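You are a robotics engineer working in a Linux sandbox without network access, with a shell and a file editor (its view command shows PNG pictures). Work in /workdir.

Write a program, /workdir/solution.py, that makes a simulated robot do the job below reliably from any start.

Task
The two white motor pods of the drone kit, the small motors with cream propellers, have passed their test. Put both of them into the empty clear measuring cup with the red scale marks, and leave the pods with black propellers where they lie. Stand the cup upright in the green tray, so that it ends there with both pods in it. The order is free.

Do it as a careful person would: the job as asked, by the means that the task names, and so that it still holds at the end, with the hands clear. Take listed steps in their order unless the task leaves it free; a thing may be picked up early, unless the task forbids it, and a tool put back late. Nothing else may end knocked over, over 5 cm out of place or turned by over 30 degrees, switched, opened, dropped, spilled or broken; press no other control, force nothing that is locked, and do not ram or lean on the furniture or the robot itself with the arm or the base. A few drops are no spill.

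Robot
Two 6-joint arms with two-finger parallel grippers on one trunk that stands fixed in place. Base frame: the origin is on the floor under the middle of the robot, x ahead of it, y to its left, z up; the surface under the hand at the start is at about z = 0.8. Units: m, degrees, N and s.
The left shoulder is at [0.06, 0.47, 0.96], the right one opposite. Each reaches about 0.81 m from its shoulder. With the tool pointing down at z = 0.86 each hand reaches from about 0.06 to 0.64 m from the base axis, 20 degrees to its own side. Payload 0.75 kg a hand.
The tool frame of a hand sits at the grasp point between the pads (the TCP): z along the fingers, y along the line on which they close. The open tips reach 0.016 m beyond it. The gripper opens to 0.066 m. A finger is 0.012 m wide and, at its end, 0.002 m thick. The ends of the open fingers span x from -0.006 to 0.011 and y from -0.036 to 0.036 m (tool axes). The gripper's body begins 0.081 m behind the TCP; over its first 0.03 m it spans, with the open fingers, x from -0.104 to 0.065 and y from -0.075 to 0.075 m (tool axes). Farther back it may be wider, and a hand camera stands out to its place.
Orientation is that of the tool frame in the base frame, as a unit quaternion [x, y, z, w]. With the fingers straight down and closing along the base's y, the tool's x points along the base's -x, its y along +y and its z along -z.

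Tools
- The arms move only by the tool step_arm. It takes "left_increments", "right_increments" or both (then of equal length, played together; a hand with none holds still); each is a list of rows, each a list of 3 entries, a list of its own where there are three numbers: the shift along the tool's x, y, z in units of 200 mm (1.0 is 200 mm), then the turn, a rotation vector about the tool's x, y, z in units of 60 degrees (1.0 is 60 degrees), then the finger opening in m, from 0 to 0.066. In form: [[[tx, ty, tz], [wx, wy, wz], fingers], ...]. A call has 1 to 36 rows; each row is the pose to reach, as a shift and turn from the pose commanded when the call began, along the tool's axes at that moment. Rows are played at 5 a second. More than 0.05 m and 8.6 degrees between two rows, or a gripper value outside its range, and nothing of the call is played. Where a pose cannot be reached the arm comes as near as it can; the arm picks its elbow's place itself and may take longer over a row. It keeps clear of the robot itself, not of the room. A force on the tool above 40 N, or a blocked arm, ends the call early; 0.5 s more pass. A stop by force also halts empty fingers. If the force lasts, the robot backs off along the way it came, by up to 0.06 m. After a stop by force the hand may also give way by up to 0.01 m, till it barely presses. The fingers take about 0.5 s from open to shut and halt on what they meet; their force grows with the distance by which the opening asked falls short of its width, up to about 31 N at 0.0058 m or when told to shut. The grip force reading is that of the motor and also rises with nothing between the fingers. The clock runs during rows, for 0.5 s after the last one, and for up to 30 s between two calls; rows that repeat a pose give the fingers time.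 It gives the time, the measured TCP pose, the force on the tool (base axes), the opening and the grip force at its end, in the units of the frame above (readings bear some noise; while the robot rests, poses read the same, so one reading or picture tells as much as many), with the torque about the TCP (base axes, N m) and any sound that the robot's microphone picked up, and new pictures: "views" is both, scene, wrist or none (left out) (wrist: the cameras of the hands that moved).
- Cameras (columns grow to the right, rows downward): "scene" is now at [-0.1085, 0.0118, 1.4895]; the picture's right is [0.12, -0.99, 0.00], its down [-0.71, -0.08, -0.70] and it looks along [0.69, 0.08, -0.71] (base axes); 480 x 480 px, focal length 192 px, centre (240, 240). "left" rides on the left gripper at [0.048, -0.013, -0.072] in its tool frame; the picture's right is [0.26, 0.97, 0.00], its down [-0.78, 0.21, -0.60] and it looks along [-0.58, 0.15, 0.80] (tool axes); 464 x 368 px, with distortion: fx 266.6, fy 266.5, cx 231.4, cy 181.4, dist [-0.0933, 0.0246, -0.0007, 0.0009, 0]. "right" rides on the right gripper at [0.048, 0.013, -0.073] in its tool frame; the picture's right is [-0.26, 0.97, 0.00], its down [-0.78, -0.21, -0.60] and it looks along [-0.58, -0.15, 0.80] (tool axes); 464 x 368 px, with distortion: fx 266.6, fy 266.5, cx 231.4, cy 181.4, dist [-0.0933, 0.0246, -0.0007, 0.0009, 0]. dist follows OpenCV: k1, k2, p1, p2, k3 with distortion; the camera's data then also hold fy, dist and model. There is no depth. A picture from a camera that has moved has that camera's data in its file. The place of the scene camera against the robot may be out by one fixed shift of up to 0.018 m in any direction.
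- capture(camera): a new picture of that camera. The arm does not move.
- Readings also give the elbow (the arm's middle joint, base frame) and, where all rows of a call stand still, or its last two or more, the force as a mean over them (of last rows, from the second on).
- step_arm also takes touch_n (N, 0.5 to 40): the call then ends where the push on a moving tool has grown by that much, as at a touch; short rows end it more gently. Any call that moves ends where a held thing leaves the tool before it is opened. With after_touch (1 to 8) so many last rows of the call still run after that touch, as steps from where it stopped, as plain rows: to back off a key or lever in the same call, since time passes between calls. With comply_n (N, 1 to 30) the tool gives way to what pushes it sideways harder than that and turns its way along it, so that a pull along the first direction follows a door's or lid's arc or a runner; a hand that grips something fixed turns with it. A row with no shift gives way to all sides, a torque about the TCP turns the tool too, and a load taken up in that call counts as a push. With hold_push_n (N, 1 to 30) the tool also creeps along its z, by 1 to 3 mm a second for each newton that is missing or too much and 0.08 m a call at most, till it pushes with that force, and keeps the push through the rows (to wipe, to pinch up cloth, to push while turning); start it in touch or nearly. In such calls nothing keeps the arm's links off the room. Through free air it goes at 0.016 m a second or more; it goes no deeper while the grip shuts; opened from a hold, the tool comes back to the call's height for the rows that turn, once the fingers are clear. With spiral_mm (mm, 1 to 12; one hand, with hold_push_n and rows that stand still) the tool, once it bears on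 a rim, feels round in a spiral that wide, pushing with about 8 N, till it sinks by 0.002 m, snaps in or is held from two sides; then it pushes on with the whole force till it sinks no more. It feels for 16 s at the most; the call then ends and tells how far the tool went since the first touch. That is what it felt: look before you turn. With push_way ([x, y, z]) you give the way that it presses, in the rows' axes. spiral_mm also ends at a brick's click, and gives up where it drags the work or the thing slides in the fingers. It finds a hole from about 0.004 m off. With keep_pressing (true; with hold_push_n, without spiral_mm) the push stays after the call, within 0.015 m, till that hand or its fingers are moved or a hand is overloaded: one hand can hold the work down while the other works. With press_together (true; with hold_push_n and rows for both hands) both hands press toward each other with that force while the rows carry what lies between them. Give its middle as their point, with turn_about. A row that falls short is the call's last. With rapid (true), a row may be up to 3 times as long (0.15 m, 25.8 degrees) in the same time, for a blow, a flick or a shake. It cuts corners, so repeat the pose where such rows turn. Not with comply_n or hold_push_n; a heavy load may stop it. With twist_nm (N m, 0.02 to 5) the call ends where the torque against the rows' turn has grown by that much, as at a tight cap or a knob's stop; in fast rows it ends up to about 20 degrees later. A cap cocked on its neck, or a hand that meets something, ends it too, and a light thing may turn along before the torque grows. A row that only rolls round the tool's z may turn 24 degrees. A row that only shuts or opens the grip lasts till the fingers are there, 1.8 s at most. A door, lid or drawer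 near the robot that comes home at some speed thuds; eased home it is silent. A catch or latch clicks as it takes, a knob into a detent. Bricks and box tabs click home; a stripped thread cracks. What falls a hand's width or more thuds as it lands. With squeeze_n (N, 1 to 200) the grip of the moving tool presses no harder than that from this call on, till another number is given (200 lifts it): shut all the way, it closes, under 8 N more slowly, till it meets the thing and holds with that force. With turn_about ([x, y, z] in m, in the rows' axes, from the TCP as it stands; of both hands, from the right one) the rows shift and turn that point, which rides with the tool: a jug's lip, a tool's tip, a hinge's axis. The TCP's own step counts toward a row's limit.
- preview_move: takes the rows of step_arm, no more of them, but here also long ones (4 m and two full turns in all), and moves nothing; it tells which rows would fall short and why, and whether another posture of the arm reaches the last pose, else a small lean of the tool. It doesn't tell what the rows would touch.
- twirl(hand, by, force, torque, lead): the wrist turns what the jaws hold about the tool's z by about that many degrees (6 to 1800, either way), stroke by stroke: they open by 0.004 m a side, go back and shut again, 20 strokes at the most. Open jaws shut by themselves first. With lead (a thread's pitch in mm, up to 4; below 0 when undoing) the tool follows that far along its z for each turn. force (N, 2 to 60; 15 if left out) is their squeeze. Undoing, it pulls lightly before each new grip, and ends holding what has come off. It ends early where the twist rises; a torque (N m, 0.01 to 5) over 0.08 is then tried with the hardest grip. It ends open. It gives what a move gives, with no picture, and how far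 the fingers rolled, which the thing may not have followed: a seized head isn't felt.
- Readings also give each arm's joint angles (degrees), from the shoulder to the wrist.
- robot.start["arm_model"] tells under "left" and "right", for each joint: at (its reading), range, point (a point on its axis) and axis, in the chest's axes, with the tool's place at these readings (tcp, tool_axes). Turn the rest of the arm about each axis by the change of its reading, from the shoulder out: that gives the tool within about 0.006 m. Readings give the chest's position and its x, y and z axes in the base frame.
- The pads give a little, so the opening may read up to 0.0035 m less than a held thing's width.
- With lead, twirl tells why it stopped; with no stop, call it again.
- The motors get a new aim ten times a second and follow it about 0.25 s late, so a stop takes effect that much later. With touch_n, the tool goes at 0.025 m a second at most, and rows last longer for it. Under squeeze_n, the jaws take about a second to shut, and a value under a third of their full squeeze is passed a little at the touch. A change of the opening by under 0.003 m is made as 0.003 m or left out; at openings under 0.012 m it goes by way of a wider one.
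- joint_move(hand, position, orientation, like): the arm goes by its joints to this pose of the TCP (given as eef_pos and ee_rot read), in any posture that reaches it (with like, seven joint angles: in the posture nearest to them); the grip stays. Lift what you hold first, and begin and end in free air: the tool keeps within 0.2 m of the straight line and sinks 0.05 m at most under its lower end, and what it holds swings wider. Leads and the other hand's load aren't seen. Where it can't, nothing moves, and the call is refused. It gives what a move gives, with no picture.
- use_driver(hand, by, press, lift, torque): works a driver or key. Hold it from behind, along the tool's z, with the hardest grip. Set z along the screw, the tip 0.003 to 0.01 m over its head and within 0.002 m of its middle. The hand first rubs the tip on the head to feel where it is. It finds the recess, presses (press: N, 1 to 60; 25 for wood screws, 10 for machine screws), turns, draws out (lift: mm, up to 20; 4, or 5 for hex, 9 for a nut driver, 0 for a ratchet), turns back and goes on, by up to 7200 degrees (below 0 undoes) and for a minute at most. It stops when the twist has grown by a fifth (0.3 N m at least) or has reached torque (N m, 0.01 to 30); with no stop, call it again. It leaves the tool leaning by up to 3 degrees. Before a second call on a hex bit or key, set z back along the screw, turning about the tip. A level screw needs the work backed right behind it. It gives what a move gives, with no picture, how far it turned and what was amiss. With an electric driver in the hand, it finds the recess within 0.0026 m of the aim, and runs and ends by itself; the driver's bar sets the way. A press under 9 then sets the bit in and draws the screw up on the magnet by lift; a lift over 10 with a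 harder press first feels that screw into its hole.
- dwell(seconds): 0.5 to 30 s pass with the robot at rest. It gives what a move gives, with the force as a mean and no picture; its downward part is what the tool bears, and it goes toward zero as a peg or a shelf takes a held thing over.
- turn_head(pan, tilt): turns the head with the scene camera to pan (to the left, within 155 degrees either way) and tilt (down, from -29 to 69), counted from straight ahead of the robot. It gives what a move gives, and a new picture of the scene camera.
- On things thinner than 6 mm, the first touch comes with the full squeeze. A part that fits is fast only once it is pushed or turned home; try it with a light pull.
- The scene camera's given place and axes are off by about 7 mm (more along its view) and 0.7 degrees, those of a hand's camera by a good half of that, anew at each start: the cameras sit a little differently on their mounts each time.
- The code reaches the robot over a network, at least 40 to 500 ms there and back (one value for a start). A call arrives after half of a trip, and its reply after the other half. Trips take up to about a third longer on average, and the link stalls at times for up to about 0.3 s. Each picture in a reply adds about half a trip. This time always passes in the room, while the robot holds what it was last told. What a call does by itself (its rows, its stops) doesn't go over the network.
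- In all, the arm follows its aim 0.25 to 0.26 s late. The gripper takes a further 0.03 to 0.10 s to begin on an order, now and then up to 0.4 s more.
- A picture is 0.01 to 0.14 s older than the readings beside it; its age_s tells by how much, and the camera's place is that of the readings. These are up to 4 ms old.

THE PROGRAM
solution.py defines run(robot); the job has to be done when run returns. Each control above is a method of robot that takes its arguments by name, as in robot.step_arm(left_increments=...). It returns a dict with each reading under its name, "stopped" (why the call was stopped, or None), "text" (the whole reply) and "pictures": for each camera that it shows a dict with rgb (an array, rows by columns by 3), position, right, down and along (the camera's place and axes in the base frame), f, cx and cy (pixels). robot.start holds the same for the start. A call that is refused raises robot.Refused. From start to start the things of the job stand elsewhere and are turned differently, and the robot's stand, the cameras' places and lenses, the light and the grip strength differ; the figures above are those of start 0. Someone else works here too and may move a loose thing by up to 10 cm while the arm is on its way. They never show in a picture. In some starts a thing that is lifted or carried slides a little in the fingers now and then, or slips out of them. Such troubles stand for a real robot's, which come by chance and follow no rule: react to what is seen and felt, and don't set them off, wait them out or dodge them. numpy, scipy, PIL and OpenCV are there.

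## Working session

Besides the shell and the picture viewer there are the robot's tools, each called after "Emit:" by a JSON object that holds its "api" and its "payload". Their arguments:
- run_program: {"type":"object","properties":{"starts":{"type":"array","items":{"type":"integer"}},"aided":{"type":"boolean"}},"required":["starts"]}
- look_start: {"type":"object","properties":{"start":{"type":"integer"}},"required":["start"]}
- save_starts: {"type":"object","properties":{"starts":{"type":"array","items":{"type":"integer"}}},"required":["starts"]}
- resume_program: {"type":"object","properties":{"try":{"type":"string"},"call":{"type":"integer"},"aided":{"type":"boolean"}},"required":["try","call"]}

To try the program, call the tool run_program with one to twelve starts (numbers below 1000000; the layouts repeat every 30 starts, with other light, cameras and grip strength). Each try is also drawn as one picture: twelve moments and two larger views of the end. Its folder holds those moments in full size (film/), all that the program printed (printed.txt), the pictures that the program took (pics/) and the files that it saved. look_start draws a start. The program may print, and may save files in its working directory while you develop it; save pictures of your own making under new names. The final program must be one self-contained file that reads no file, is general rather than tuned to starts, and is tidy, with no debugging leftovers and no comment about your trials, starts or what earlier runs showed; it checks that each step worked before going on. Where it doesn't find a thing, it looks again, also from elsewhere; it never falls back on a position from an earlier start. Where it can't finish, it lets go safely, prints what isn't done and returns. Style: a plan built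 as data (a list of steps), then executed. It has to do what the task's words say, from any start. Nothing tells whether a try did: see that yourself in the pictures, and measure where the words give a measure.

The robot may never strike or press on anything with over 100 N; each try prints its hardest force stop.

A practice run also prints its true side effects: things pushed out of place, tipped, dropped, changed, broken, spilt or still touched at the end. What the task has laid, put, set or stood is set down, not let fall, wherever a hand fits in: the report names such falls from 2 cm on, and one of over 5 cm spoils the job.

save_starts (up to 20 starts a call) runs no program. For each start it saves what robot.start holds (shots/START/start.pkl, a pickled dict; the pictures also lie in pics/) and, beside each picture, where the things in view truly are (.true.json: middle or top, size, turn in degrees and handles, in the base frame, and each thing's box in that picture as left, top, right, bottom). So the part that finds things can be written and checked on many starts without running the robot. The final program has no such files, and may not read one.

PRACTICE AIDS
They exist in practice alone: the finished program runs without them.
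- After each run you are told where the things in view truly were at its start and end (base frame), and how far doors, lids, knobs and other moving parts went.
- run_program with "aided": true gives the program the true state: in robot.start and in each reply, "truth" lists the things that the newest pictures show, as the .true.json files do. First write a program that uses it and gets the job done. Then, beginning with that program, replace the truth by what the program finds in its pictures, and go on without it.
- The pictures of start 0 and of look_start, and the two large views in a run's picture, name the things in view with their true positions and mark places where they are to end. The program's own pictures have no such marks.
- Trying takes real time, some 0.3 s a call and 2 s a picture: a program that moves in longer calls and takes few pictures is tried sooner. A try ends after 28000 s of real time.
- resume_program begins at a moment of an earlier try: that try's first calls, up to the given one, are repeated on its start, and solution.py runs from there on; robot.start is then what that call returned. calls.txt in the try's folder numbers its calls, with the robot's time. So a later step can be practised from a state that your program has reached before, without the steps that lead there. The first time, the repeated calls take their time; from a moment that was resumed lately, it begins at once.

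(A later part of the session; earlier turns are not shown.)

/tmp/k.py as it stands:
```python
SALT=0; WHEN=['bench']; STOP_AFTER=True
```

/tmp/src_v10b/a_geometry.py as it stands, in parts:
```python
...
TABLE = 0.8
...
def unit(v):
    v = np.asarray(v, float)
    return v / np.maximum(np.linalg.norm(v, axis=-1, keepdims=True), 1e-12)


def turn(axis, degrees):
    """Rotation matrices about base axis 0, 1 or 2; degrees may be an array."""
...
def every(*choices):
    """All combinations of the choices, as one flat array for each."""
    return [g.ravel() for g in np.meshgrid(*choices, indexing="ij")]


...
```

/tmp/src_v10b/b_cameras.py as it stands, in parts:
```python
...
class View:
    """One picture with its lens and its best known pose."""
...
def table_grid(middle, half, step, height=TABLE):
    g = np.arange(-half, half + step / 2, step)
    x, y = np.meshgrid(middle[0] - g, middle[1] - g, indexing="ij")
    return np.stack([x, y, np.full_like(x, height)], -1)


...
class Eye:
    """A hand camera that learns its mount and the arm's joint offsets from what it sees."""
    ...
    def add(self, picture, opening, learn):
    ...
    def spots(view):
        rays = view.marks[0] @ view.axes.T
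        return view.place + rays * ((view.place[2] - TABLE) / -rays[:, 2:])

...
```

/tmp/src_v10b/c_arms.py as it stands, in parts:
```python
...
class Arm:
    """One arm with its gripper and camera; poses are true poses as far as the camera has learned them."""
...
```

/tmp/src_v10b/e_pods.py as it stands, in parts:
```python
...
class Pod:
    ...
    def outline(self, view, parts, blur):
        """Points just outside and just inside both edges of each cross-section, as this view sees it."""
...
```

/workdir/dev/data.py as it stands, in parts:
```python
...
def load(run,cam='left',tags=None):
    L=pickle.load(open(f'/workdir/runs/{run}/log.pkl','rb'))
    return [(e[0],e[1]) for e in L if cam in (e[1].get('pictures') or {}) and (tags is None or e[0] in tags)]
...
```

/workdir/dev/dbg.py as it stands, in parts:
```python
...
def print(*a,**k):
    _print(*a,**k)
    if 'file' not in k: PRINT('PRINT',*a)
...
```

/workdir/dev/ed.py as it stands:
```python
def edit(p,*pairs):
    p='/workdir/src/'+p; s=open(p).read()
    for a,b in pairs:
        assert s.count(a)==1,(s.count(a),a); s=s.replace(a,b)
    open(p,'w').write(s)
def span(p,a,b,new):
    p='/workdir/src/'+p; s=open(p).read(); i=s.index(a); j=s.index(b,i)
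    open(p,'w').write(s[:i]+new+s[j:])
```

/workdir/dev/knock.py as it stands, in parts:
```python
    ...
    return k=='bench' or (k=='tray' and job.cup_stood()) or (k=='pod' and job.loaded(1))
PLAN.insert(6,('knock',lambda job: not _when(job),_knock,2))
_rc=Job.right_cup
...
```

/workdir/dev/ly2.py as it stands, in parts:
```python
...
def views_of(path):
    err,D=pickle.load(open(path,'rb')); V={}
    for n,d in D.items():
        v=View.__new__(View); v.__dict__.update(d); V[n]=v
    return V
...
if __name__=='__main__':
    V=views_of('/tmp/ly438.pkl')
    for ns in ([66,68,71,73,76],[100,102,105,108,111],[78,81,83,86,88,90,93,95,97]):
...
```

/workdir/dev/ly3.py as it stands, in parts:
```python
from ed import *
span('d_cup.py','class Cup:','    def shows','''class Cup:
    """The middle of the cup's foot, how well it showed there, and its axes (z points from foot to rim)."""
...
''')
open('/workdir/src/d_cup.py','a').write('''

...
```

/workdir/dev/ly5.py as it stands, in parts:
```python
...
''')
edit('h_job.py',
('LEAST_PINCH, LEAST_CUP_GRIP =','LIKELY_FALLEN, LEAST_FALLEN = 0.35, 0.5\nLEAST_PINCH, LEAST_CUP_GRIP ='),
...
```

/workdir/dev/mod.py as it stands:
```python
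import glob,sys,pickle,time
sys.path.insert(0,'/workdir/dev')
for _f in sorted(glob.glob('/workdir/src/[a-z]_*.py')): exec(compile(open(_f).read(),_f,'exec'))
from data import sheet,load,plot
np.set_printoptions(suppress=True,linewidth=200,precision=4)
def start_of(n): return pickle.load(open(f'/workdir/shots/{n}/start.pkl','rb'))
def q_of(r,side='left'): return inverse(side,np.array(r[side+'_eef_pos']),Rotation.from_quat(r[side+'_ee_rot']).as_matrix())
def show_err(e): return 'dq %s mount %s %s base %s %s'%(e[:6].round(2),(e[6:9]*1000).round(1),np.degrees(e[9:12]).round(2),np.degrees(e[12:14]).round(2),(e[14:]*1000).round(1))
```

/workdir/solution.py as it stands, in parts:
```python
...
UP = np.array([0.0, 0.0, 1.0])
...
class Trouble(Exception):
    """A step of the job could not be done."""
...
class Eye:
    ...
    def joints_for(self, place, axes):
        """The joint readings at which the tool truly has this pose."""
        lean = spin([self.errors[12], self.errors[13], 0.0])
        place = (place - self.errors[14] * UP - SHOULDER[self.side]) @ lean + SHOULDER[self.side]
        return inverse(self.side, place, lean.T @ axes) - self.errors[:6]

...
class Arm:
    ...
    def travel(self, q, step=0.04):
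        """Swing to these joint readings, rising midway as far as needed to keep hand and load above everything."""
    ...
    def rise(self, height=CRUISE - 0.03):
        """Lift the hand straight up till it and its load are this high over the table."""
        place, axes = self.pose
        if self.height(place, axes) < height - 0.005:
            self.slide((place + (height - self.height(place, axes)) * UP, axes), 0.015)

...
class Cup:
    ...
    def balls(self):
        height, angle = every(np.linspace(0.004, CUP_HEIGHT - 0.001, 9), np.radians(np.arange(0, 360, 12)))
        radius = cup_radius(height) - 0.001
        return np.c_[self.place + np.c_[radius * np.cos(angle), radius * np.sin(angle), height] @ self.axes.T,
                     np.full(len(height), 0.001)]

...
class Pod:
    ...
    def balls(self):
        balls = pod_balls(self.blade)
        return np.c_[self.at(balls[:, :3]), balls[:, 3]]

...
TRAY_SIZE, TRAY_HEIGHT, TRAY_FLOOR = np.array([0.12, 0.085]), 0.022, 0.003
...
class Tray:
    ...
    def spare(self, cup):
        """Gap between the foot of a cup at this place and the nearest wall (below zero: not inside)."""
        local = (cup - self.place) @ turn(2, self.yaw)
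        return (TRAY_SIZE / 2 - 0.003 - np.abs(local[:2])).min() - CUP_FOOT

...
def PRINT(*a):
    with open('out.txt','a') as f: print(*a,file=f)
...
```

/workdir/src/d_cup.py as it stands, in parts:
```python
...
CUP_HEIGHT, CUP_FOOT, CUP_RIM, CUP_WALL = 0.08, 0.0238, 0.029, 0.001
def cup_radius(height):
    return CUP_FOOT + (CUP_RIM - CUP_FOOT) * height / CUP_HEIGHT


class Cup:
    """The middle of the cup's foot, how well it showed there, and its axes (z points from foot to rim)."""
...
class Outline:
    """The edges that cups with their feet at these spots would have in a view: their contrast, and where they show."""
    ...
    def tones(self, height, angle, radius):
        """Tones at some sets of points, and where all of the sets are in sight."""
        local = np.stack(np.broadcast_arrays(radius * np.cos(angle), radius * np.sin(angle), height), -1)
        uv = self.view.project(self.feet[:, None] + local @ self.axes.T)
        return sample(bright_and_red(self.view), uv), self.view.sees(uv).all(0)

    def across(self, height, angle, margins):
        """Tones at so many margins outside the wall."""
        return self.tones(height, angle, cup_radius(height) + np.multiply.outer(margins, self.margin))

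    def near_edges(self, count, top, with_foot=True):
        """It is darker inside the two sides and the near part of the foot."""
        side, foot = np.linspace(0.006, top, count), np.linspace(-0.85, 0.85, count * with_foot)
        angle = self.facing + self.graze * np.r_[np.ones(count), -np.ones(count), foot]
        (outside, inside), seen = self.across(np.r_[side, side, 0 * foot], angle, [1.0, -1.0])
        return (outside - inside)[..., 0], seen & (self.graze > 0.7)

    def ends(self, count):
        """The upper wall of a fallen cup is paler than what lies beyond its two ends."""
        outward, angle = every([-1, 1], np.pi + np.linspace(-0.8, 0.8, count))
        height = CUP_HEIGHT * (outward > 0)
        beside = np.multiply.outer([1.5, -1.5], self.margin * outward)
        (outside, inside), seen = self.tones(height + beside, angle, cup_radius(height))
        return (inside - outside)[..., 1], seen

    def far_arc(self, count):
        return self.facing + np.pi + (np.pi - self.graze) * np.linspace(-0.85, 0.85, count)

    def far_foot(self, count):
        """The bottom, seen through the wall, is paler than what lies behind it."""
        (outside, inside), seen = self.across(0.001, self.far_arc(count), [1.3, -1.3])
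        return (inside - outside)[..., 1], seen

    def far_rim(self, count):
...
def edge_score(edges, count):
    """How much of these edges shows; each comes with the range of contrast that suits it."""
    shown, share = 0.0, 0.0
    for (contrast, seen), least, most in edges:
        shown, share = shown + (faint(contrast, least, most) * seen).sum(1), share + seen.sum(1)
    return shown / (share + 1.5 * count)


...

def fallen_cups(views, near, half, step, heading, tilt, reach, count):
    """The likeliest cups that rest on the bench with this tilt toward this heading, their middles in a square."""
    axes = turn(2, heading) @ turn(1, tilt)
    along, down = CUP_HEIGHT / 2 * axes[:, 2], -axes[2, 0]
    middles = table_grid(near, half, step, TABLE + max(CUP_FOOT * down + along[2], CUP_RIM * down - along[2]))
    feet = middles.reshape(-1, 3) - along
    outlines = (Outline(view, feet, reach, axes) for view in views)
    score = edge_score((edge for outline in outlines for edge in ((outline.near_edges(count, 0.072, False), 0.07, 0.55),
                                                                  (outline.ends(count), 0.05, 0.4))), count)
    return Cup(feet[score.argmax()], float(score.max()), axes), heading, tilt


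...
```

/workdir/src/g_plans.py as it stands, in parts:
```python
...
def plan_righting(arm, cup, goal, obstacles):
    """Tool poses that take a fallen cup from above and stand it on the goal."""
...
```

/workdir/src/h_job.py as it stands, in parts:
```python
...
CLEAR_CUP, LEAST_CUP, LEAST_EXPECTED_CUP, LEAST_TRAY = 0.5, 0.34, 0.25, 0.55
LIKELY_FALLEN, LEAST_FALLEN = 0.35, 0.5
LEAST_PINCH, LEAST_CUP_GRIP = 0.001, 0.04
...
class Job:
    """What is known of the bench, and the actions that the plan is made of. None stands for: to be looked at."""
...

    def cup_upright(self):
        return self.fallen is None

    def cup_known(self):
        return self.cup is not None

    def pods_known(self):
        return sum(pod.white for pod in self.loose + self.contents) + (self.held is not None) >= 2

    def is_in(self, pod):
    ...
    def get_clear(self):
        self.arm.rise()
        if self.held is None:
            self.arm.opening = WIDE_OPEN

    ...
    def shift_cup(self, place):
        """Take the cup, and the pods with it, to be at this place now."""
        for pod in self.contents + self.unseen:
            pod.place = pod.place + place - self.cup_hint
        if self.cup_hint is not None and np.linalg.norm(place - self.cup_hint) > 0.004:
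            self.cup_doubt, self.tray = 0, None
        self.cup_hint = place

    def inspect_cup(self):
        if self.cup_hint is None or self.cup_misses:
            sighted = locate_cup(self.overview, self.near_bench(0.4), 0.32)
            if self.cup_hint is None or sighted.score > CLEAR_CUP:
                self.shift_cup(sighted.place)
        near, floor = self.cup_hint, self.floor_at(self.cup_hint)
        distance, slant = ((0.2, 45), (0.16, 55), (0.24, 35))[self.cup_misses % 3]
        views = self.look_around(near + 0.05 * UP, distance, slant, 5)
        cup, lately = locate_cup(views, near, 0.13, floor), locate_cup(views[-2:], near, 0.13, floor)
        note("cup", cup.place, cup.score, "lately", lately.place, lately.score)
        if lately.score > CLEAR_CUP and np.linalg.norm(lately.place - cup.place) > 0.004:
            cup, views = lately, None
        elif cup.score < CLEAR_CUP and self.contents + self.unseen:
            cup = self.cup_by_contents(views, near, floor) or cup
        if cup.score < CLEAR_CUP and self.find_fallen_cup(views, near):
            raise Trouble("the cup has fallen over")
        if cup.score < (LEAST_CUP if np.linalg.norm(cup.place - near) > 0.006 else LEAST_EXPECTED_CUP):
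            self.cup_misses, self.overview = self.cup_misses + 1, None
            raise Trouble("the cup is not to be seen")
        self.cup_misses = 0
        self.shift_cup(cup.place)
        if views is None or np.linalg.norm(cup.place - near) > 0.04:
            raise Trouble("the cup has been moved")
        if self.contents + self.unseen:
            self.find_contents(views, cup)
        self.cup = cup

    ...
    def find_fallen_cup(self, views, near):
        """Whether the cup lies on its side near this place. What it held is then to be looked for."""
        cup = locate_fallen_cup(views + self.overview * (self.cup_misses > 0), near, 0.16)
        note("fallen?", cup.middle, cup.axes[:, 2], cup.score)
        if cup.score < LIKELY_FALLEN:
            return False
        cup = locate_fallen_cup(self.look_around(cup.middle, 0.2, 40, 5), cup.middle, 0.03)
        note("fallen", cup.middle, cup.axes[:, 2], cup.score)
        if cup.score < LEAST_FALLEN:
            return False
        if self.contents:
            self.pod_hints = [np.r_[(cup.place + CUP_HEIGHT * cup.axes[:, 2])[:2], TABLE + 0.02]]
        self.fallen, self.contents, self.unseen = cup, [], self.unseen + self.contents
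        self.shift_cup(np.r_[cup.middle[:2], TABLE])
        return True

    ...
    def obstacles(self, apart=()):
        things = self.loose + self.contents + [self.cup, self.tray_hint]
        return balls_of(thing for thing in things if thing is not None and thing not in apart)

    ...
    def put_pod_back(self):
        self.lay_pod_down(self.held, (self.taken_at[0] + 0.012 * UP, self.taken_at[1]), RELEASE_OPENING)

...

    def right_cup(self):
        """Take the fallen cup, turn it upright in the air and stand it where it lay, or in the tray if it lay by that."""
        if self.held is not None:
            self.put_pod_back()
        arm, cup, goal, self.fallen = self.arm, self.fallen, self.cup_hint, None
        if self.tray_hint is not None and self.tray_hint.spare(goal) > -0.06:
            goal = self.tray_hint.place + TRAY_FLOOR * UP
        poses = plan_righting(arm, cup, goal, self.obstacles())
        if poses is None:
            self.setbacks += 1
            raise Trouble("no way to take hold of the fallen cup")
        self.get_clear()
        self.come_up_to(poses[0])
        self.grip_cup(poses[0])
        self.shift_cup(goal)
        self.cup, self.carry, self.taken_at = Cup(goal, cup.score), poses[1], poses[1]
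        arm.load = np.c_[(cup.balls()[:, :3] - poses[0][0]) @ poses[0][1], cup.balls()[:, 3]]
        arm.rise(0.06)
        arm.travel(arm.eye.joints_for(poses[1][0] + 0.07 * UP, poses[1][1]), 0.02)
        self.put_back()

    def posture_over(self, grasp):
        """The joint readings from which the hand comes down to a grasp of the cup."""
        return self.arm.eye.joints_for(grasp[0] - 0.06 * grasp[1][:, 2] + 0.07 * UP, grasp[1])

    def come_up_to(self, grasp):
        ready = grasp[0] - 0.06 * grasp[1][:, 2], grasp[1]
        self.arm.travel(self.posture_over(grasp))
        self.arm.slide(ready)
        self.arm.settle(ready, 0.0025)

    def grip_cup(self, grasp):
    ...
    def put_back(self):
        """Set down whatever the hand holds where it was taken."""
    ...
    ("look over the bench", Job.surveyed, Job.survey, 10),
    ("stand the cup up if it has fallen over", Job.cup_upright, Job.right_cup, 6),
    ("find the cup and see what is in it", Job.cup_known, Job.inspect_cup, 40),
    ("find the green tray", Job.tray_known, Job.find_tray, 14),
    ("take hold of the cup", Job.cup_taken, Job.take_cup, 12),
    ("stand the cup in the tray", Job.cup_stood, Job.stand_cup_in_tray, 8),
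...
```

```bash
cd /workdir; for r in 500 501 502 503 505; do echo "== $r"; awk '/FAULT/{f=1} f' runs/056_start$r/out.txt | grep -E "FAULT|name': 'meas|fallen| cup \[|shut on|lowered|after right|STOPPED|SHORT|moved" | grep -v "PRINT\|STEP" | sed -E "s/'size': \[[^]]*\], //; s/'name': 'measuring cup', //; s/([0-9]\.[0-9]{3})[0-9]+/\1/g; s/  +/ /g; s/lately.*//" | cut -c1-110 | head -22; done
```

```text
== 500
FAULT knock toward 345
 {'centre': [0.339, 0.157, 0.826], 'yaw': 107.0, 'tilt': 86, 'foot_top_z': [0.788, 0.864]}
61 t149 cup [0.319 0.156 0.8 ] 0.167 
61 t149 fallen? [0.341 0.155 0.826] [ 0.995 -0.069 0.069] 0.669
72 t187 fallen [0.340 0.155 0.826] [ 0.997 -0.034 0.069] 0.725
78 t209 shut on cup 0.052 24.3
 TRUE cup [0.338, 0.156, 0.826] 86 [[316.0, -37.0, 34.0], [240.0, -104.0, 30.0]]
 ## moved 79 measuring cup [0.338, 0.156, 0.826] [0.339, 0.156, 0.887] 86
 ## moved 80 measuring cup [0.339, 0.156, 0.887] [0.35, 0.178, 0.927] 10
 ## moved 81 measuring cup [0.35, 0.178, 0.927] [0.336, 0.158, 0.909] 1
 ## moved 82 measuring cup [0.336, 0.158, 0.909] [0.338, 0.157, 0.879] 1
 ## moved 83 measuring cup [0.338, 0.157, 0.879] [0.338, 0.157, 0.849] 1
 ## moved 84 measuring cup [0.338, 0.157, 0.849] [0.338, 0.158, 0.841] 1
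84 t224 lowered -0.001 sunk 0
after righting, goal [0.340 0.155 0.8 ]
 {'centre': [0.338, 0.158, 0.84], 'yaw': 176.0, 'tilt': 0, 'foot_top_z': [0.8, 0.88]}
== 501
FAULT knock toward 122
 {'centre': [0.276, 0.284, 0.827], 'yaw': -147.0, 'tilt': 86, 'foot_top_z': [0.782, 0.871]}
61 t159 cup [0.447 0.176 0.8 ] 0.147 
61 t159 fallen? [0.276 0.278 0.826] [-0.628 0.776 0.052] 0.678
71 t198 fallen [0.275 0.279 0.826] [-0.614 0.786 0.069] 0.665
after righting, goal [0.275 0.279 0.8 ]
 {'centre': [0.276, 0.284, 0.827], 'yaw': -147.0, 'tilt': 86, 'foot_top_z': [0.782, 0.871]}
83 t230 cup [0.178 0.146 0.8 ] 0.172 
83 t230 fallen? [0.276 0.279 0.826] [-0.627 0.775 0.069] 0.674
93 t270 fallen [0.275 0.278 0.826] [-0.614 0.786 0.069] 0.670
after righting, goal [0.275 0.278 0.8 ]
 {'centre': [0.276, 0.284, 0.827], 'yaw': -147.0, 'tilt': 86, 'foot_top_z': [0.782, 0.871]}
130 t365 cup [0.401 0.245 0.8 ] 0.17 
130 t365 fallen? [0.291 0.278 0.827] [-0.615 0.787 0.034] 0.732
142 t411 fallen [0.291 0.278 0.827] [-0.613 0.785 0.087] 0.730
after righting, goal [0.291 0.278 0.8 ]
 {'centre': [0.276, 0.284, 0.827], 'yaw': -147.0, 'tilt': 86, 'foot_top_z': [0.782, 0.871]}
155 t444 cup [0.344 0.238 0.8 ] 0.189 
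155 t444 fallen? [0.291 0.278 0.827] [-0.613 0.785 0.087] 0.725
167 t489 fallen [0.291 0.278 0.827] [-0.613 0.785 0.087] 0.711
after righting, goal [0.291 0.278 0.8 ]
 {'centre': [0.276, 0.284, 0.827], 'yaw': -147.0, 'tilt': 86, 'foot_top_z': [0.782, 0.871]}
== 502
FAULT knock toward 188
 {'centre': [0.304, 0.085, 0.827], 'yaw': 113.0, 'tilt': 86, 'foot_top_z': [0.783, 0.871]}
62 t168 cup [0.478 0.236 0.8 ] 0.300 
62 t168 fallen? [0.505 0.251 0.845] [ 0.400 -0.551 0.731] 0.448
73 t211 fallen [0.544 0.233 0.829] [ 0.972 -0.189 0.139] 0.211
101 t281 cup [0.478 0.234 0.8 ] 0.286 
101 t281 fallen? [0.309 0.087 0.826] [-0.873 -0.484 0.052] 0.615
113 t341 fallen [0.308 0.085 0.827] [-0.874 -0.484 0.034] 0.617
121 t374 shut on cup 0.052 23.7
 TRUE cup [0.304, 0.086, 0.827] 86 []
 ## moved 122 measuring cup [0.304, 0.086, 0.827] [0.305, 0.087, 0.888] 86
 ## moved 123 measuring cup [0.305, 0.087, 0.888] [0.293, 0.09, 0.924] 12
 ## moved 124 measuring cup [0.293, 0.09, 0.924] [0.304, 0.086, 0.91] 1
 ## moved 125 measuring cup [0.304, 0.086, 0.91] [0.304, 0.085, 0.88] 2
 ## moved 126 measuring cup [0.304, 0.085, 0.88] [0.304, 0.087, 0.847] 2
 ## moved 127 measuring cup [0.304, 0.087, 0.847] [0.304, 0.086, 0.841] 2
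127 t391 lowered -0.001 sunk 0
after righting, goal [0.308 0.085 0.8 ]
 {'centre': [0.303, 0.085, 0.84], 'yaw': 56.0, 'tilt': 0, 'foot_top_z': [0.8, 0.88]}
== 503
FAULT knock toward 300
 {'centre': [0.306, 0.013, 0.827], 'yaw': 29.0, 'tilt': 86, 'foot_top_z': [0.782, 0.872]}
60 t151 cup [ 0.315 -0.061 0.8 ] 0.163 
60 t151 fallen? [0.294 0.011 0.826] [ 0.572 -0.817 0.069] 0.747
70 t187 fallen [0.294 0.011 0.826] [ 0.557 -0.827 0.069] 0.719
after righting, goal [0.294 0.011 0.8 ]
 {'centre': [0.306, 0.013, 0.827], 'yaw': 29.0, 'tilt': 86, 'foot_top_z': [0.782, 0.872]}
81 t210 cup [ 0.296 -0.089 0.8 ] 0.159 
81 t210 fallen? [ 0.320 -0.111 0.843] [ 0.646 -0.469 0.601] 0.392
93 t251 fallen [ 0.323 -0.133 0.832] [ 0.572 -0.788 0.225 ] 0.245
121 t319 cup [0.287 0.025 0.8 ] 0.189 
121 t319 fallen? [0.294 0.012 0.826] [ 0.543 -0.837 0.052] 0.684
131 t369 fallen [0.294 0.011 0.826] [ 0.557 -0.827 0.069] 0.715
after righting, goal [0.294 0.011 0.8 ]
 {'centre': [0.306, 0.013, 0.827], 'yaw': 29.0, 'tilt': 86, 'foot_top_z': [0.782, 0.872]}
166 t459 cup [ 0.293 -0.083 0.8 ] 0.189 
166 t459 fallen? [0.283 0.038 0.826] [ 0.600 -0.796 0.069] 0.436
176 t510 fallen [0.295 0.022 0.828] [ 0.587 -0.808 0.017] 0.692
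181 t528 shut on cup 0.051 22.1
 TRUE cup [0.307, 0.014, 0.827] 86 [[347.0, 155.0, 33.0]]
 ## moved 182 measuring cup [0.307, 0.014, 0.827] [0.306, 0.012, 0.885] 86
 ## moved 183 measuring cup [0.306, 0.012, 0.885] [0.31, -0.008, 0.944] 23
== 505
FAULT knock toward 50
 {'centre': [0.365, 0.229, 0.827], 'yaw': -49.0, 'tilt': 86, 'foot_top_z': [0.794, 0.86]}
65 t161 cup [0.346 0.212 0.8 ] 0.164 
65 t161 fallen? [0.368 0.232 0.826] [0.752 0.654 0.069] 0.772
75 t199 fallen [0.368 0.232 0.827] [0.751 0.653 0.087] 0.697
82 t224 shut on cup 0.052 25.5
 TRUE cup [0.364, 0.229, 0.827] 86 [[290.0, -110.0, 33.0], [214.0, -177.0, 29.0]]
 ## moved 83 measuring cup [0.364, 0.229, 0.827] [0.365, 0.228, 0.889] 86
 ## moved 84 measuring cup [0.365, 0.228, 0.889] [0.36, 0.245, 0.921] 10
 ## moved 85 measuring cup [0.36, 0.245, 0.921] [0.365, 0.231, 0.911] 2
 ## moved 86 measuring cup [0.365, 0.231, 0.911] [0.367, 0.231, 0.877] 1
 ## moved 87 measuring cup [0.367, 0.231, 0.877] [0.366, 0.232, 0.848] 1
 ## moved 88 measuring cup [0.366, 0.232, 0.848] [0.365, 0.231, 0.84] 0
88 t238 lowered -0.000 sunk 0.003
after righting, goal [0.368 0.232 0.8 ]
 {'centre': [0.366, 0.231, 0.84], 'yaw': -50.0, 'tilt': 0, 'foot_top_z': [0.8, 0.88]}
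```

```bash
cd /workdir/dev; cat > ly7.py <<'E'
from mod import *
st=start_of(0); rng=np.random.default_rng(0)
class R: start=st
arms=[Arm(R,s) for s in ('left','right')]; ok=[]
for i in range(200):
    m=np.array([rng.uniform(.2,.52),rng.uniform(-.2,.33),.8265]); h=rng.uniform(0,360); A=turn(2,h)@turn(1,86.3)
    g=np.array([rng.uniform(.26,.46),rng.uniform(-.2,.02),.803])
    c=Cup(m-0.04*A[:,2],1,A); Z=np.zeros((0,4))
    r=[plan_righting(a,c,G,Z) is not None for a in arms for G in (g,np.r_[m[:2],TABLE])]; ok.append(r)
    if not any(r): print('none',m.round(2),round(h))
ok=np.array(ok); print(ok.mean(0),'left',ok[:,:2].any(1).mean(),ok.any(1).mean())
E
python ly7.py | tail -14
cat > lyd.py <<'E'
from mod import *
import os
def sets_of(run):
    """(views, near, note values, true cup) for every cup inspection of a debug run"""
    L=pickle.load(open(f'../runs/{run}/log.pkl','rb')); Y=pickle.load(open(f'../runs/{run}/eye.pkl','rb')); st=pickle.load(open(f'../runs/{run}/start.pkl','rb'))
    eyes={s:Eye(s,st) for s in ('left','right')}; out=[]; last=None; hint=None
    calls=[i+1 for i,e in enumerate(L) if e[0]=='capture' and 'scene' not in e[1]['pictures']]
    for n,v in Y['notes']:
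        if v[0] not in ('cup','fallen'): continue
        ns=[c for c in calls if c<=n][-5:]
        if not all(c in Y['poses'] for c in ns): continue
        views=[]; true=None
        for c in ns:
            (side,p),=L[c-1][1]['pictures'].items(); w=eyes[side].add(p,0.066,False); w.place,w.axes=Y['poses'][c]; views.append(w)
            true=next((t for t in L[c-1][1].get('truth',[]) if t['name']=='measuring cup'),true)
        A=np.array([np.eye(3)-np.outer(w.axes[:,2],w.axes[:,2]) for w in views])
        S=[unit(w.axes@[0,-.1,1]) for w in views]; A=np.array([np.eye(3)-np.outer(s,s) for s in S])
        near=np.linalg.solve(A.sum(0),sum(a@w.place for a,w in zip(A,views)))
        out.append(dict(run=run,n=n,kind=v[0],score=v[2] if v[0]=='cup' else v[3],near=near,true=true,views=[{k:w.__dict__[k] for k in ('rgb','focal','centre','dist','place','axes','free')} for w in views]))
    return out
def mk(ds):
    V=[]
    for d in ds:
        v=View.__new__(View); v.__dict__.update(d); V.append(v)
    return V
if __name__=='__main__':
    runs=[os.path.basename(r) for p in sys.argv[2:] for r in sorted(glob.glob(f'../runs/{p}_start*'))]
    D=[s for r in runs for s in sets_of(r)]
    D=[s for s in D if s['true'] and (s['true'].get('tilt',0)>20 or s['score']<0.5)]
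    pickle.dump(D,open(sys.argv[1],'wb'))
    for s in D: print(s['run'],s['n'],s['kind'],round(s['score'],2),s['near'][:2].round(2),s['true']['centre'],s['true'].get('tilt'))
E
python lyd.py /tmp/lyA.pkl 056 049 048 047 044
```

```text
none [0.29 0.29 0.83] 150
none [0.5  0.05 0.83] 322
none [0.2  0.18 0.83] 244
none [0.51 0.04 0.83] 342
none [0.21 0.15 0.83] 79
none [ 0.51 -0.01  0.83] 30
none [0.22 0.   0.83] 118
none [0.2  0.15 0.83] 276
none [0.2  0.14 0.83] 108
none [0.5  0.09 0.83] 332
none [0.51 0.14 0.83] 327
none [ 0.2  -0.11  0.83] 106
none [ 0.45 -0.05  0.83] 27
[0.69  0.64  0.505 0.485] left 0.69 0.91
056_start500 61 cup 0.17 [0.28 0.16] [0.339, 0.157, 0.826] 86
056_start500 72 fallen 0.73 [0.34 0.15] [0.339, 0.157, 0.826] 86
056_start501 130 cup 0.17 [0.28 0.28] [0.276, 0.284, 0.827] 86
056_start501 142 fallen 0.73 [0.29 0.28] [0.276, 0.284, 0.827] 86
056_start501 155 cup 0.19 [0.29 0.27] [0.276, 0.284, 0.827] 86
056_start501 167 fallen 0.71 [0.29 0.28] [0.276, 0.284, 0.827] 86
056_start501 269 cup 0.18 [0.27 0.28] [0.276, 0.284, 0.827] 86
056_start501 281 fallen 0.7 [0.29 0.28] [0.276, 0.284, 0.827] 86
056_start502 62 cup 0.3 [0.37 0.12] [0.304, 0.085, 0.827] 86
056_start502 73 fallen 0.21 [0.51 0.25] [0.304, 0.085, 0.827] 86
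056_start502 101 cup 0.29 [0.37 0.12] [0.304, 0.085, 0.827] 86
056_start502 113 fallen 0.62 [0.31 0.09] [0.304, 0.085, 0.827] 86
056_start503 166 cup 0.19 [0.3  0.01] [0.306, 0.013, 0.827] 86
056_start503 176 fallen 0.69 [0.29 0.04] [0.306, 0.013, 0.827] 86
056_start504 207 cup 0.47 [ 0.26 -0.12] [0.267, -0.112, 0.844] 0
056_start505 65 cup 0.16 [0.3  0.21] [0.365, 0.229, 0.827] 86
056_start505 75 fallen 0.7 [0.37 0.23] [0.365, 0.229, 0.827] 86
049_start318 33 cup 0.38 [0.4  0.15] [0.368, 0.201, 0.84] 0
049_start318 168 cup 0.5 [ 0.3  -0.02] [0.297, -0.021, 0.844] 0
049_start318 205 cup 0.42 [ 0.3  -0.02] [0.297, -0.021, 0.844] 0
049_start319 76 cup 0.45 [ 0.27 -0.13] [0.275, -0.133, 0.844] 0
049_start319 135 cup 0.37 [ 0.27 -0.13] [0.275, -0.132, 0.844] 0
049_start319 172 cup 0.3 [ 0.27 -0.13] [0.275, -0.132, 0.844] 0
049_start320 133 cup 0.45 [ 0.33 -0.08] [0.334, -0.082, 0.844] 0
049_start320 170 cup 0.43 [ 0.33 -0.08] [0.334, -0.083, 0.844] 0
049_start321 198 cup 0.46 [ 0.37 -0.05] [0.371, -0.041, 0.844] 0
049_start322 33 cup 0.49 [0.37 0.12] [0.396, 0.053, 0.84] 0
049_start322 164 cup 0.5 [ 0.27 -0.03] [0.267, -0.036, 0.844] 0
049_start322 199 cup 0.42 [ 0.27 -0.04] [0.267, -0.036, 0.844] 0
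049_start323 139 cup 0.46 [ 0.27 -0.14] [0.278, -0.136, 0.844] 0
049_start323 177 cup 0.4 [ 0.27 -0.14] [0.278, -0.136, 0.844] 0
049_start324 121 cup 0.49 [ 0.28 -0.1 ] [0.266, -0.107, 0.844] 0
049_start324 154 cup 0.48 [ 0.26 -0.11] [0.267, -0.111, 0.844] 0
049_start324 193 cup 0.44 [ 0.26 -0.11] [0.267, -0.111, 0.844] 0
048_start309 167 cup 0.49 [ 0.35 -0.15] [0.347, -0.142, 0.844] 0
048_start309 207 cup 0.43 [ 0.35 -0.15] [0.347, -0.142, 0.844] 0
048_start310 129 cup 0.47 [ 0.28 -0.1 ] [0.265, -0.102, 0.844] 0
048_start310 167 cup 0.44 [ 0.28 -0.1 ] [0.266, -0.103, 0.844] 0
048_start311 33 cup 0.47 [0.23 0.04] [0.249, -0.038, 0.84] 0
048_start311 83 cup 0.45 [ 0.39 -0.19] [0.387, -0.191, 0.844] 0
048_start311 153 cup 0.37 [ 0.39 -0.19] [0.388, -0.19, 0.844] 0
048_start311 199 cup 0.33 [ 0.39 -0.19] [0.388, -0.19, 0.844] 0
048_start315 172 cup 0.45 [ 0.34 -0.21] [0.355, -0.196, 0.844] 0
048_start315 210 cup 0.4 [ 0.33 -0.21] [0.355, -0.196, 0.844] 0
048_start316 69 cup 0.38 [ 0.47 -0.07] [0.457, -0.072, 0.844] 0
048_start316 125 cup 0.34 [ 0.47 -0.06] [0.457, -0.072, 0.844] 0
048_start316 161 cup 0.27 [ 0.47 -0.06] [0.457, -0.073, 0.844] 0
048_start317 72 cup 0.47 [ 0.32 -0.04] [0.332, -0.029, 0.844] 0
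048_start317 158 cup 0.4 [ 0.32 -0.04] [0.332, -0.029, 0.844] 0
048_start317 194 cup 0.35 [ 0.32 -0.04] [0.332, -0.029, 0.844] 0
047_start209 184 cup 0.42 [ 0.34 -0.11] [0.338, -0.111, 0.844] 0
047_start209 224 cup 0.49 [ 0.34 -0.11] [0.338, -0.111, 0.844] 0
047_start241 64 cup 0.48 [0.38 0.24] [0.473, 0.291, 0.84] 0
047_start241 229 cup 0.47 [ 0.3  -0.11] [0.311, -0.105, 0.844] 0
044_start100 157 cup 0.48 [ 0.29 -0.1 ] [0.267, -0.101, 0.844] 0
044_start100 195 cup 0.41 [ 0.29 -0.1 ] [0.267, -0.101, 0.844] 0
044_start114 169 cup 0.48 [ 0.26 -0.11] [0.266, -0.113, 0.844] 0
044_start90 193 cup 0.48 [ 0.33 -0.11] [0.323, -0.121, 0.844] 0
044_start90 241 cup 0.36 [ 0.34 -0.11] [0.323, -0.121, 0.844] 0
044_start93 72 cup 0.41 [ 0.41 -0.12] [0.402, -0.12, 0.844] 0
044_start93 163 cup 0.35 [ 0.41 -0.12] [0.398, -0.125, 0.844] 0
044_start93 209 cup 0.29 [ 0.4  -0.13] [0.398, -0.125, 0.844] 0
044_start97 75 cup 0.39 [ 0.36 -0.11] [0.353, -0.102, 0.844] 0
044_start97 162 cup 0.37 [ 0.36 -0.1 ] [0.353, -0.102, 0.844] 0
044_start97 205 cup 0.33 [ 0.36 -0.1 ] [0.353, -0.102, 0.844] 0
044_start98 134 cup 0.44 [ 0.33 -0.04] [0.306, -0.049, 0.844] 0
044_start98 169 cup 0.39 [ 0.33 -0.04] [0.306, -0.049, 0.844] 0
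044_start99 203 cup 0.41 [ 0.35 -0.16] [0.348, -0.146, 0.844] 0
```

```bash
cd /workdir/dev; cat > ly8.py <<'E'
from lyd import *
from ly2 import views_of
D=pickle.load(open('/tmp/lyA.pkl','rb'))
H={'500':-4,'501':128,'502':209,'503':-56,'505':41}
S=[(s['run'][-3:]+'/%d'%s['n'],mk(s['views']),s['near'],np.array(s['true']['centre']),H[s['run'][-3:]]) for s in D if s['true']['tilt']>20 and not (s['kind']=='fallen' and s['score']<.3)]
V=views_of('/tmp/ly438.pkl')
S+=[('438/%d'%ns[0],[V[n] for n in ns],np.array([.396,.15]),np.array([.34,.112,.827]),32) for ns in ([66,68,71,73,76],[100,102,105,108,111])]
N=[(s['run'][-3:]+'/%d'%s['n'],mk(s['views']),s['near']) for s in D if s['true']['tilt']<20 and s['score']<.4]+[('438up',[V[n] for n in [32,34,37,39,42]],np.array([.396,.15]))]
if __name__=='__main__':
    # mean profile across the side and across the ends, at the fitted pose
    off=np.arange(-14,15,2)*1e-3
    for name,views,near,true,h in S:
        best=max((fallen_cups(views,true,0.018,0.001,h+a,86,0,12) for a in (-3,0,3)),key=lambda f:f[0].score)[0]
        P=[];E=[];seen=0
        for v in views:
            o=Outline(v,best.place[None],0,best.axes); hs=np.tile(np.linspace(.01,.07,10),2); an=o.facing+o.graze*np.repeat([1,-1],10)
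            t,s=o.tones(hs,an,cup_radius(hs)+off[:,None,None]+0*an); P.append((t-t[-3])[:,s]); seen+=s.mean()
        P=np.concatenate(P,1)
        print(name,'%.2f seen %.1f'%(best.score,seen),'red',(np.median(P[...,1],1)*100).round().astype(int),'red-max',(np.median(P[...,1]-P[...,0],1)*100).round().astype(int))
E
python ly8.py
```

```text
500/61 0.66 seen 4.5 red [ 19  18  15  12   5 -10 -30 -22   0   1   0   1   0   0   0] red-max [19 18 18 17 14  8 -2 -4  2  1  1  0  0 -1 -1]
500/72 0.71 seen 5.0 red [ 16  15  14  11   3 -11 -30 -22  -1  -1   0  -1   0   0   0] red-max [19 20 20 19 16  9 -1 -4  1  1  0  0  0  0 -1]
501/130 0.72 seen 5.0 red [ 18  18  18  16  10  -2 -20 -18  -4  -2  -1   0   0   0   0] red-max [21 21 22 21 19 13  1 -3  0  0  0  0  0  0  0]
501/142 0.72 seen 5.0 red [ 18  17  17  15  10  -1 -22 -18  -3  -1  -1   0   0   0   1] red-max [20 19 19 19 17 14  1 -3  0  0  0  0  0  0  1]
501/155 0.72 seen 5.0 red [ 21  19  20  17  10  -2 -19 -18  -4  -2  -1   0   0   0   0] red-max [23 23 22 21 19 11  1 -2 -1  0  0  0  0  0  1]
501/167 0.71 seen 5.0 red [ 18  17  17  15   8  -2 -23 -18  -3  -2   0   0   0   0   1] red-max [20 19 19 19 16 13  1 -4 -1  0  0  0  0  0  1]
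501/269 0.71 seen 5.0 red [ 20  19  18  16  11   1 -19 -17  -5  -2  -1   0   0   0   0] red-max [22 21 22 20 18 13  2 -3 -1  0  0  0  0  0  0]
501/281 0.70 seen 5.0 red [ 18  17  16  15   9  -1 -22 -19  -4  -2  -1   0   0   0   0] red-max [19 19 19 19 17 13  1 -4  0  0  0  0  0  0  1]
502/62 0.64 seen 4.2 red [ 23  19  18  15   8  -4 -25 -20  -1   0   0   0   0   0   0] red-max [20 20 19 18 15  8 -2 -7  0  0  0  0  0  0  0]
502/101 0.66 seen 4.2 red [ 16  13  12   9   1 -11 -29 -24  -1   0   0   0   0   0   1] red-max [20 20 18 18 14  7 -4 -6  0  1  1  0  0  0  0]
502/113 0.60 seen 5.0 red [ 17  16  12   8   2 -10 -33 -26  -1  -1  -1   0   0   0   0] red-max [20 20 19 18 14  8 -2 -7  0  0  0  0  0  0  0]
503/166 0.55 seen 5.0 red [ 15  12   9   7   3  -9 -30 -25  -4  -1   0   0   0   0   0] red-max [17 17 16 14 12  8  3  0  1  1  0  0  0  0  0]
503/176 0.67 seen 4.8 red [ 20  19  14  11   7  -7 -28 -25  -1  -1   0  -1   0   0   0] red-max [20 20 18 18 15 11  2 -4  0  0  0  0  0  0  0]
505/65 0.77 seen 4.8 red [ 20  19  16  13   8  -4 -27 -22  -1  -1   0   0   0   0   0] red-max [21 20 19 17 14  8 -2 -6  0  1  0  0  0  0  0]
505/75 0.69 seen 5.0 red [ 19  16  13  11   5  -7 -30 -24  -1   0   0   0   0   0   0] red-max [19 18 17 15 12  8 -5 -7  1  1  0  0  0  0  0]
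438/66 0.67 seen 3.9 red [ 18  16  14  11   4  -7 -29 -22  -2   0   0   0   0   0   1] red-max [18 17 18 17 13  7 -1 -3  1  0  0  0  0  0  0]
438/100 0.69 seen 4.5 red [ 19  18  15  12   2 -13 -29 -20  -1   0   0   0   0   1   1] red-max [18 17 17 15 13  5 -3 -4  1  0  0  0  0  0  0]
```

```bash
cd /workdir/dev; python - <<'E'
from ed import *
span('d_cup.py','    def near_edges','    def far_arc','''    def near_edges(self, count, top, with_foot=True):
        """It is darker inside the two sides and the near part of the foot."""
        side, foot = np.linspace(0.006, top, count), np.linspace(-0.85, 0.85, count * with_foot)
        angle = self.facing + self.graze * np.r_[np.ones(count), -np.ones(count), foot]
        (outside, inside), seen = self.across(np.r_[side, side, 0 * foot], angle, [1.0, -1.0])
        return (outside - inside)[..., 0], seen & (self.graze > 0.7)

    def pale_sides(self, count):
        """Between the sides of a fallen cup the bench has less colour than beside them."""
        side, height = every([-1, 1], np.linspace(0.008, 0.072, count))
        radius = cup_radius(height) + np.array([0.004, -0.01])[:, None, None]
        (outside, inside), seen = self.tones(height, self.facing + self.graze * side, radius)
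        return np.diff(inside - outside)[..., 0], seen & (self.graze > 0.7)

    def pale_ends(self, count):
        """So it has between the upper arcs of its foot and rim."""
        end, angle = every([-1, 1], np.pi + np.linspace(-0.8, 0.8, count))
        height = CUP_HEIGHT * (end > 0)
        beside = np.multiply.outer([1.5, -1.5], self.margin * end)
        (outside, inside), seen = self.tones(height + beside, angle, cup_radius(height))
        return np.diff(inside - outside)[..., 0], seen

''')
s=open('/workdir/src/d_cup.py').read(); s=s[:s.index('def fallen_cups')]+'''def fallen_score(views, feet, axes, reach, count):
    """How well cups show that lie with their feet at these spots. Fine edges count only in a search without reach."""
    outlines = [Outline(view, feet, reach, axes) for view in views]
    cues = [[(outline.pale_sides(count), 0.1, 0.45) for outline in outlines],
            [(outline.pale_ends(count), 0.06, 0.45) for outline in outlines]]
    if reach < 0.003:
        cues.append([(outline.near_edges(count, 0.072, False), 0.07, 0.55) for outline in outlines])
    return np.prod([np.maximum(edge_score(cue, count), 0) for cue in cues], 0) ** (1 / len(cues))


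def best_fallen(views, near, half, step, slants, reach, count):
    """For each heading and tilt the likeliest cup that rests so on the bench, with its middle within a square."""
    for heading, tilt in zip(*slants):
        axes = turn(2, heading) @ turn(1, tilt)
        along, down = CUP_HEIGHT / 2 * axes[:, 2], -axes[2, 0]
        height = TABLE + max(CUP_FOOT * down + along[2], CUP_RIM * down - along[2])
        feet = table_grid(near, half, step, height).reshape(-1, 3) - along
        score = fallen_score(views, feet, axes, reach, count)
        yield Cup(feet[score.argmax()], float(score.max()), axes), heading, tilt


def locate_fallen_cup(views, near, half):
    """The best pose within a square for a cup that lies on its side or leans on something."""
    def score(found):
        return found[0].score

    found = list(best_fallen(views, near, half, 0.006, every(np.arange(0, 360, 15), [86, 66, 46]), 0.004, 3))
    for keep, step, degrees, reach in ((10, 0.002, 6, 0.002), (3, 0.001, 3, 0), (2, 0.001, 2, 0), (1, 0.0005, 1, 0)):
        around = degrees * np.array([-1, 0, 1])
        found = [max(best_fallen(views, cup.middle, 3 * step, step, every(heading + around, tilt + around), reach, 12),
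                     key=score) for cup, heading, tilt in sorted(found, key=score)[-keep:]]
    return found[0][0]
'''
open('/workdir/src/d_cup.py','w').write(s)
E
cat > ly9.py <<'E'
from ly8 import *
t=time.process_time()
for name,views,near,true,h in S:
    c=locate_fallen_cup(views,near,0.16); a=c.axes[:,2]
    print(name,'%.2f'%c.score,((c.middle-true)*1000).round(),round((np.degrees(np.arctan2(a[1],a[0]))-h+180)%360-180),round(np.degrees(np.arccos(a[2]))),end=' | ')
print('\ncpu',(time.process_time()-t)/len(S))
for name,views,near in N:
    c=locate_fallen_cup(views,near,0.16); print(name,'%.2f'%c.score,end=' | ')
E
python ly9.py
```

```text
500/61 0.59 [ 3. -1.  1.] 0 85 | 500/72 0.68 [ 2. -2.  1.] 1 86 | 501/130 0.69 [15. -5.  0.] 1 85 | 501/142 0.68 [15. -5.  1.] 2 84 | 501/155 0.69 [15. -5.  0.] 1 85 | 501/167 0.68 [15. -4.  0.] 2 85 | 501/269 0.69 [15. -5.  0.] 2 85 | 501/281 0.68 [15. -4.  0.] 1 85 | 502/62 0.62 [4. 1. 1.] 0 84 | 502/101 0.61 [4. 1. 0.] 0 85 | 502/113 0.66 [4. 1. 0.] 0 85 | 503/166 0.65 [-9.  8.  0.] 2 85 | 503/176 0.68 [-9.  8. -0.] 2 86 | 505/65 0.69 [ 3.  4. -0.] 0 86 | 505/75 0.70 [4. 4. 0.] 0 85 | 438/66 0.65 [ 0.  0. -0.] 1 86 | 438/100 0.67 [1. 2. 0.] 0 85 | 
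cpu 4.981230705411765
318/33 0.29 | 319/135 0.23 | 319/172 0.26 | 323/177 0.26 | 311/153 0.24 | 311/199 0.29 | 315/210 0.27 | 316/69 0.38 | 316/125 0.37 | 316/161 0.37 | 317/194 0.21 | t90/241 0.22 | t93/163 0.31 | t93/209 0.30 | t97/75 0.23 | t97/162 0.21 | t97/205 0.21 | t98/169 0.24 | 438up 0.27 | 
```

```bash
cd /workdir/dev; python - <<'E'
from ed import *
edit('h_job.py',
('LIKELY_FALLEN, LEAST_FALLEN = 0.35, 0.5','LIKELY_FALLEN, LEAST_FALLEN = 0.36, 0.48'),
('''    def cup_upright(self):
        return self.fallen is None

    def cup_known(self):
        return self.cup is not None
''','''    def cup_known(self):
        return self.cup is not None or self.fallen is not None

    def cup_upright(self):
        return self.fallen is None
'''),
('''        if cup.score < CLEAR_CUP and self.find_fallen_cup(views, near):
            raise Trouble("the cup has fallen over")
''','''        if cup.score < (CLEAR_CUP if self.cup_doubt else LEAST_CUP) and self.find_fallen_cup(views, near):
            raise Trouble("the cup has fallen over")
'''),
('''    ("stand the cup up if it has fallen over", Job.cup_upright, Job.right_cup, 6),
''',''),
('''    ("take hold of the cup"''','''    ("stand the cup up again if it has fallen over", Job.cup_upright, Job.right_cup, 8),
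    ("take hold of the cup"'''),
('''        cup = locate_fallen_cup(views + self.overview * (self.cup_misses > 0), near, 0.16)
''','''        cup = locate_fallen_cup(self.overview, near, 0.3) if self.cup_misses % 2 else locate_fallen_cup(views, near, 0.16)
'''),
)
span('h_job.py','    def right_cup','    def posture_over','''    def right_cup(self):
        """Take the fallen cup, turn it upright in the air, and stand it in the tray or else where it lay."""
        arm, cup, goals = self.arm, self.fallen, [self.tray.place + TRAY_FLOOR * UP]
        if self.held is not None:
            self.put_pod_back()
        if self.tray.spare(cup.middle) < -0.06:
            goals.append(self.cup_hint)
        for goal in goals:
            if poses := plan_righting(arm, cup, goal, self.obstacles()):
                break
        else:
            self.setbacks += 1
            raise Trouble("no way to take hold of the fallen cup")
        (start, end), self.fallen = poses, None
        self.get_clear()
        self.come_up_to(start)
        self.grip_cup(start)
        self.shift_cup(goal)
        self.cup, self.carry, self.taken_at = Cup(goal, cup.score), end, end
        arm.load = np.c_[(cup.balls()[:, :3] - start[0]) @ start[1], cup.balls()[:, 3]]
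        arm.rise(0.06)
        arm.travel(arm.eye.joints_for(end[0] + 0.07 * UP, end[1]), 0.02)
        self.put_back()

''')
E
sed -i "s/^PLAN.insert(6,/PLAN.insert(5,/" knock.py
echo "SALT=1; WHEN=['bench','tray','pod']; STOP_AFTER=False" > /tmp/k.py; ./mk.sh dbg.py /tmp/k.py knock.py; python -c "import ast;ast.parse(open('/workdir/solution.py').read())"; grep -n -B1 -A18 "^PLAN = " ../solution.py | cut -c1-90 | sed -n 5,10p
cat > kl.sh <<'E'
#!/bin/sh
for r in "$@"; do echo "== $r"; awk '/FAULT/{f=1} f' ../runs/$r/out.txt | grep -E "FAULT|'tilt'|fallen|[0-9] cup \[|shut on|lowered|after right|STOPPED|SHORT|Error|PRINT|pods at" | grep -v "STEP\|pass tray" | sed -E "s/'size': \[[^]]*\], //; s/'name': 'measuring cup', //; s/([0-9]\.[0-9]{3})[0-9]+/\1/g; s/  +/ /g; s/lately.*//; s/, 'foot_top.*//; s/PRINT Trying to [^:]*:/!!/; s/ t[0-9]+//; s/'centre': //; s/'yaw': [-0-9.]*, //" | cut -c1-90 | head -${N:-24} | tr '\n' '|'; echo; done
E
chmod +x kl.sh
```

```text
2046-    ("look over the bench", Job.surveyed, Job.survey, 10),
2047-    ("find the cup and see what is in it", Job.cup_known, Job.inspect_cup, 40),
2048-    ("find the green tray", Job.tray_known, Job.find_tray, 14),
2049-    ("stand the cup up again if it has fallen over", Job.cup_upright, Job.right_cup, 
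2050-    ("take hold of the cup", Job.cup_taken, Job.take_cup, 12),
2051-    ("stand the cup in the tray", Job.cup_stood, Job.stand_cup_in_tray, 8),
```

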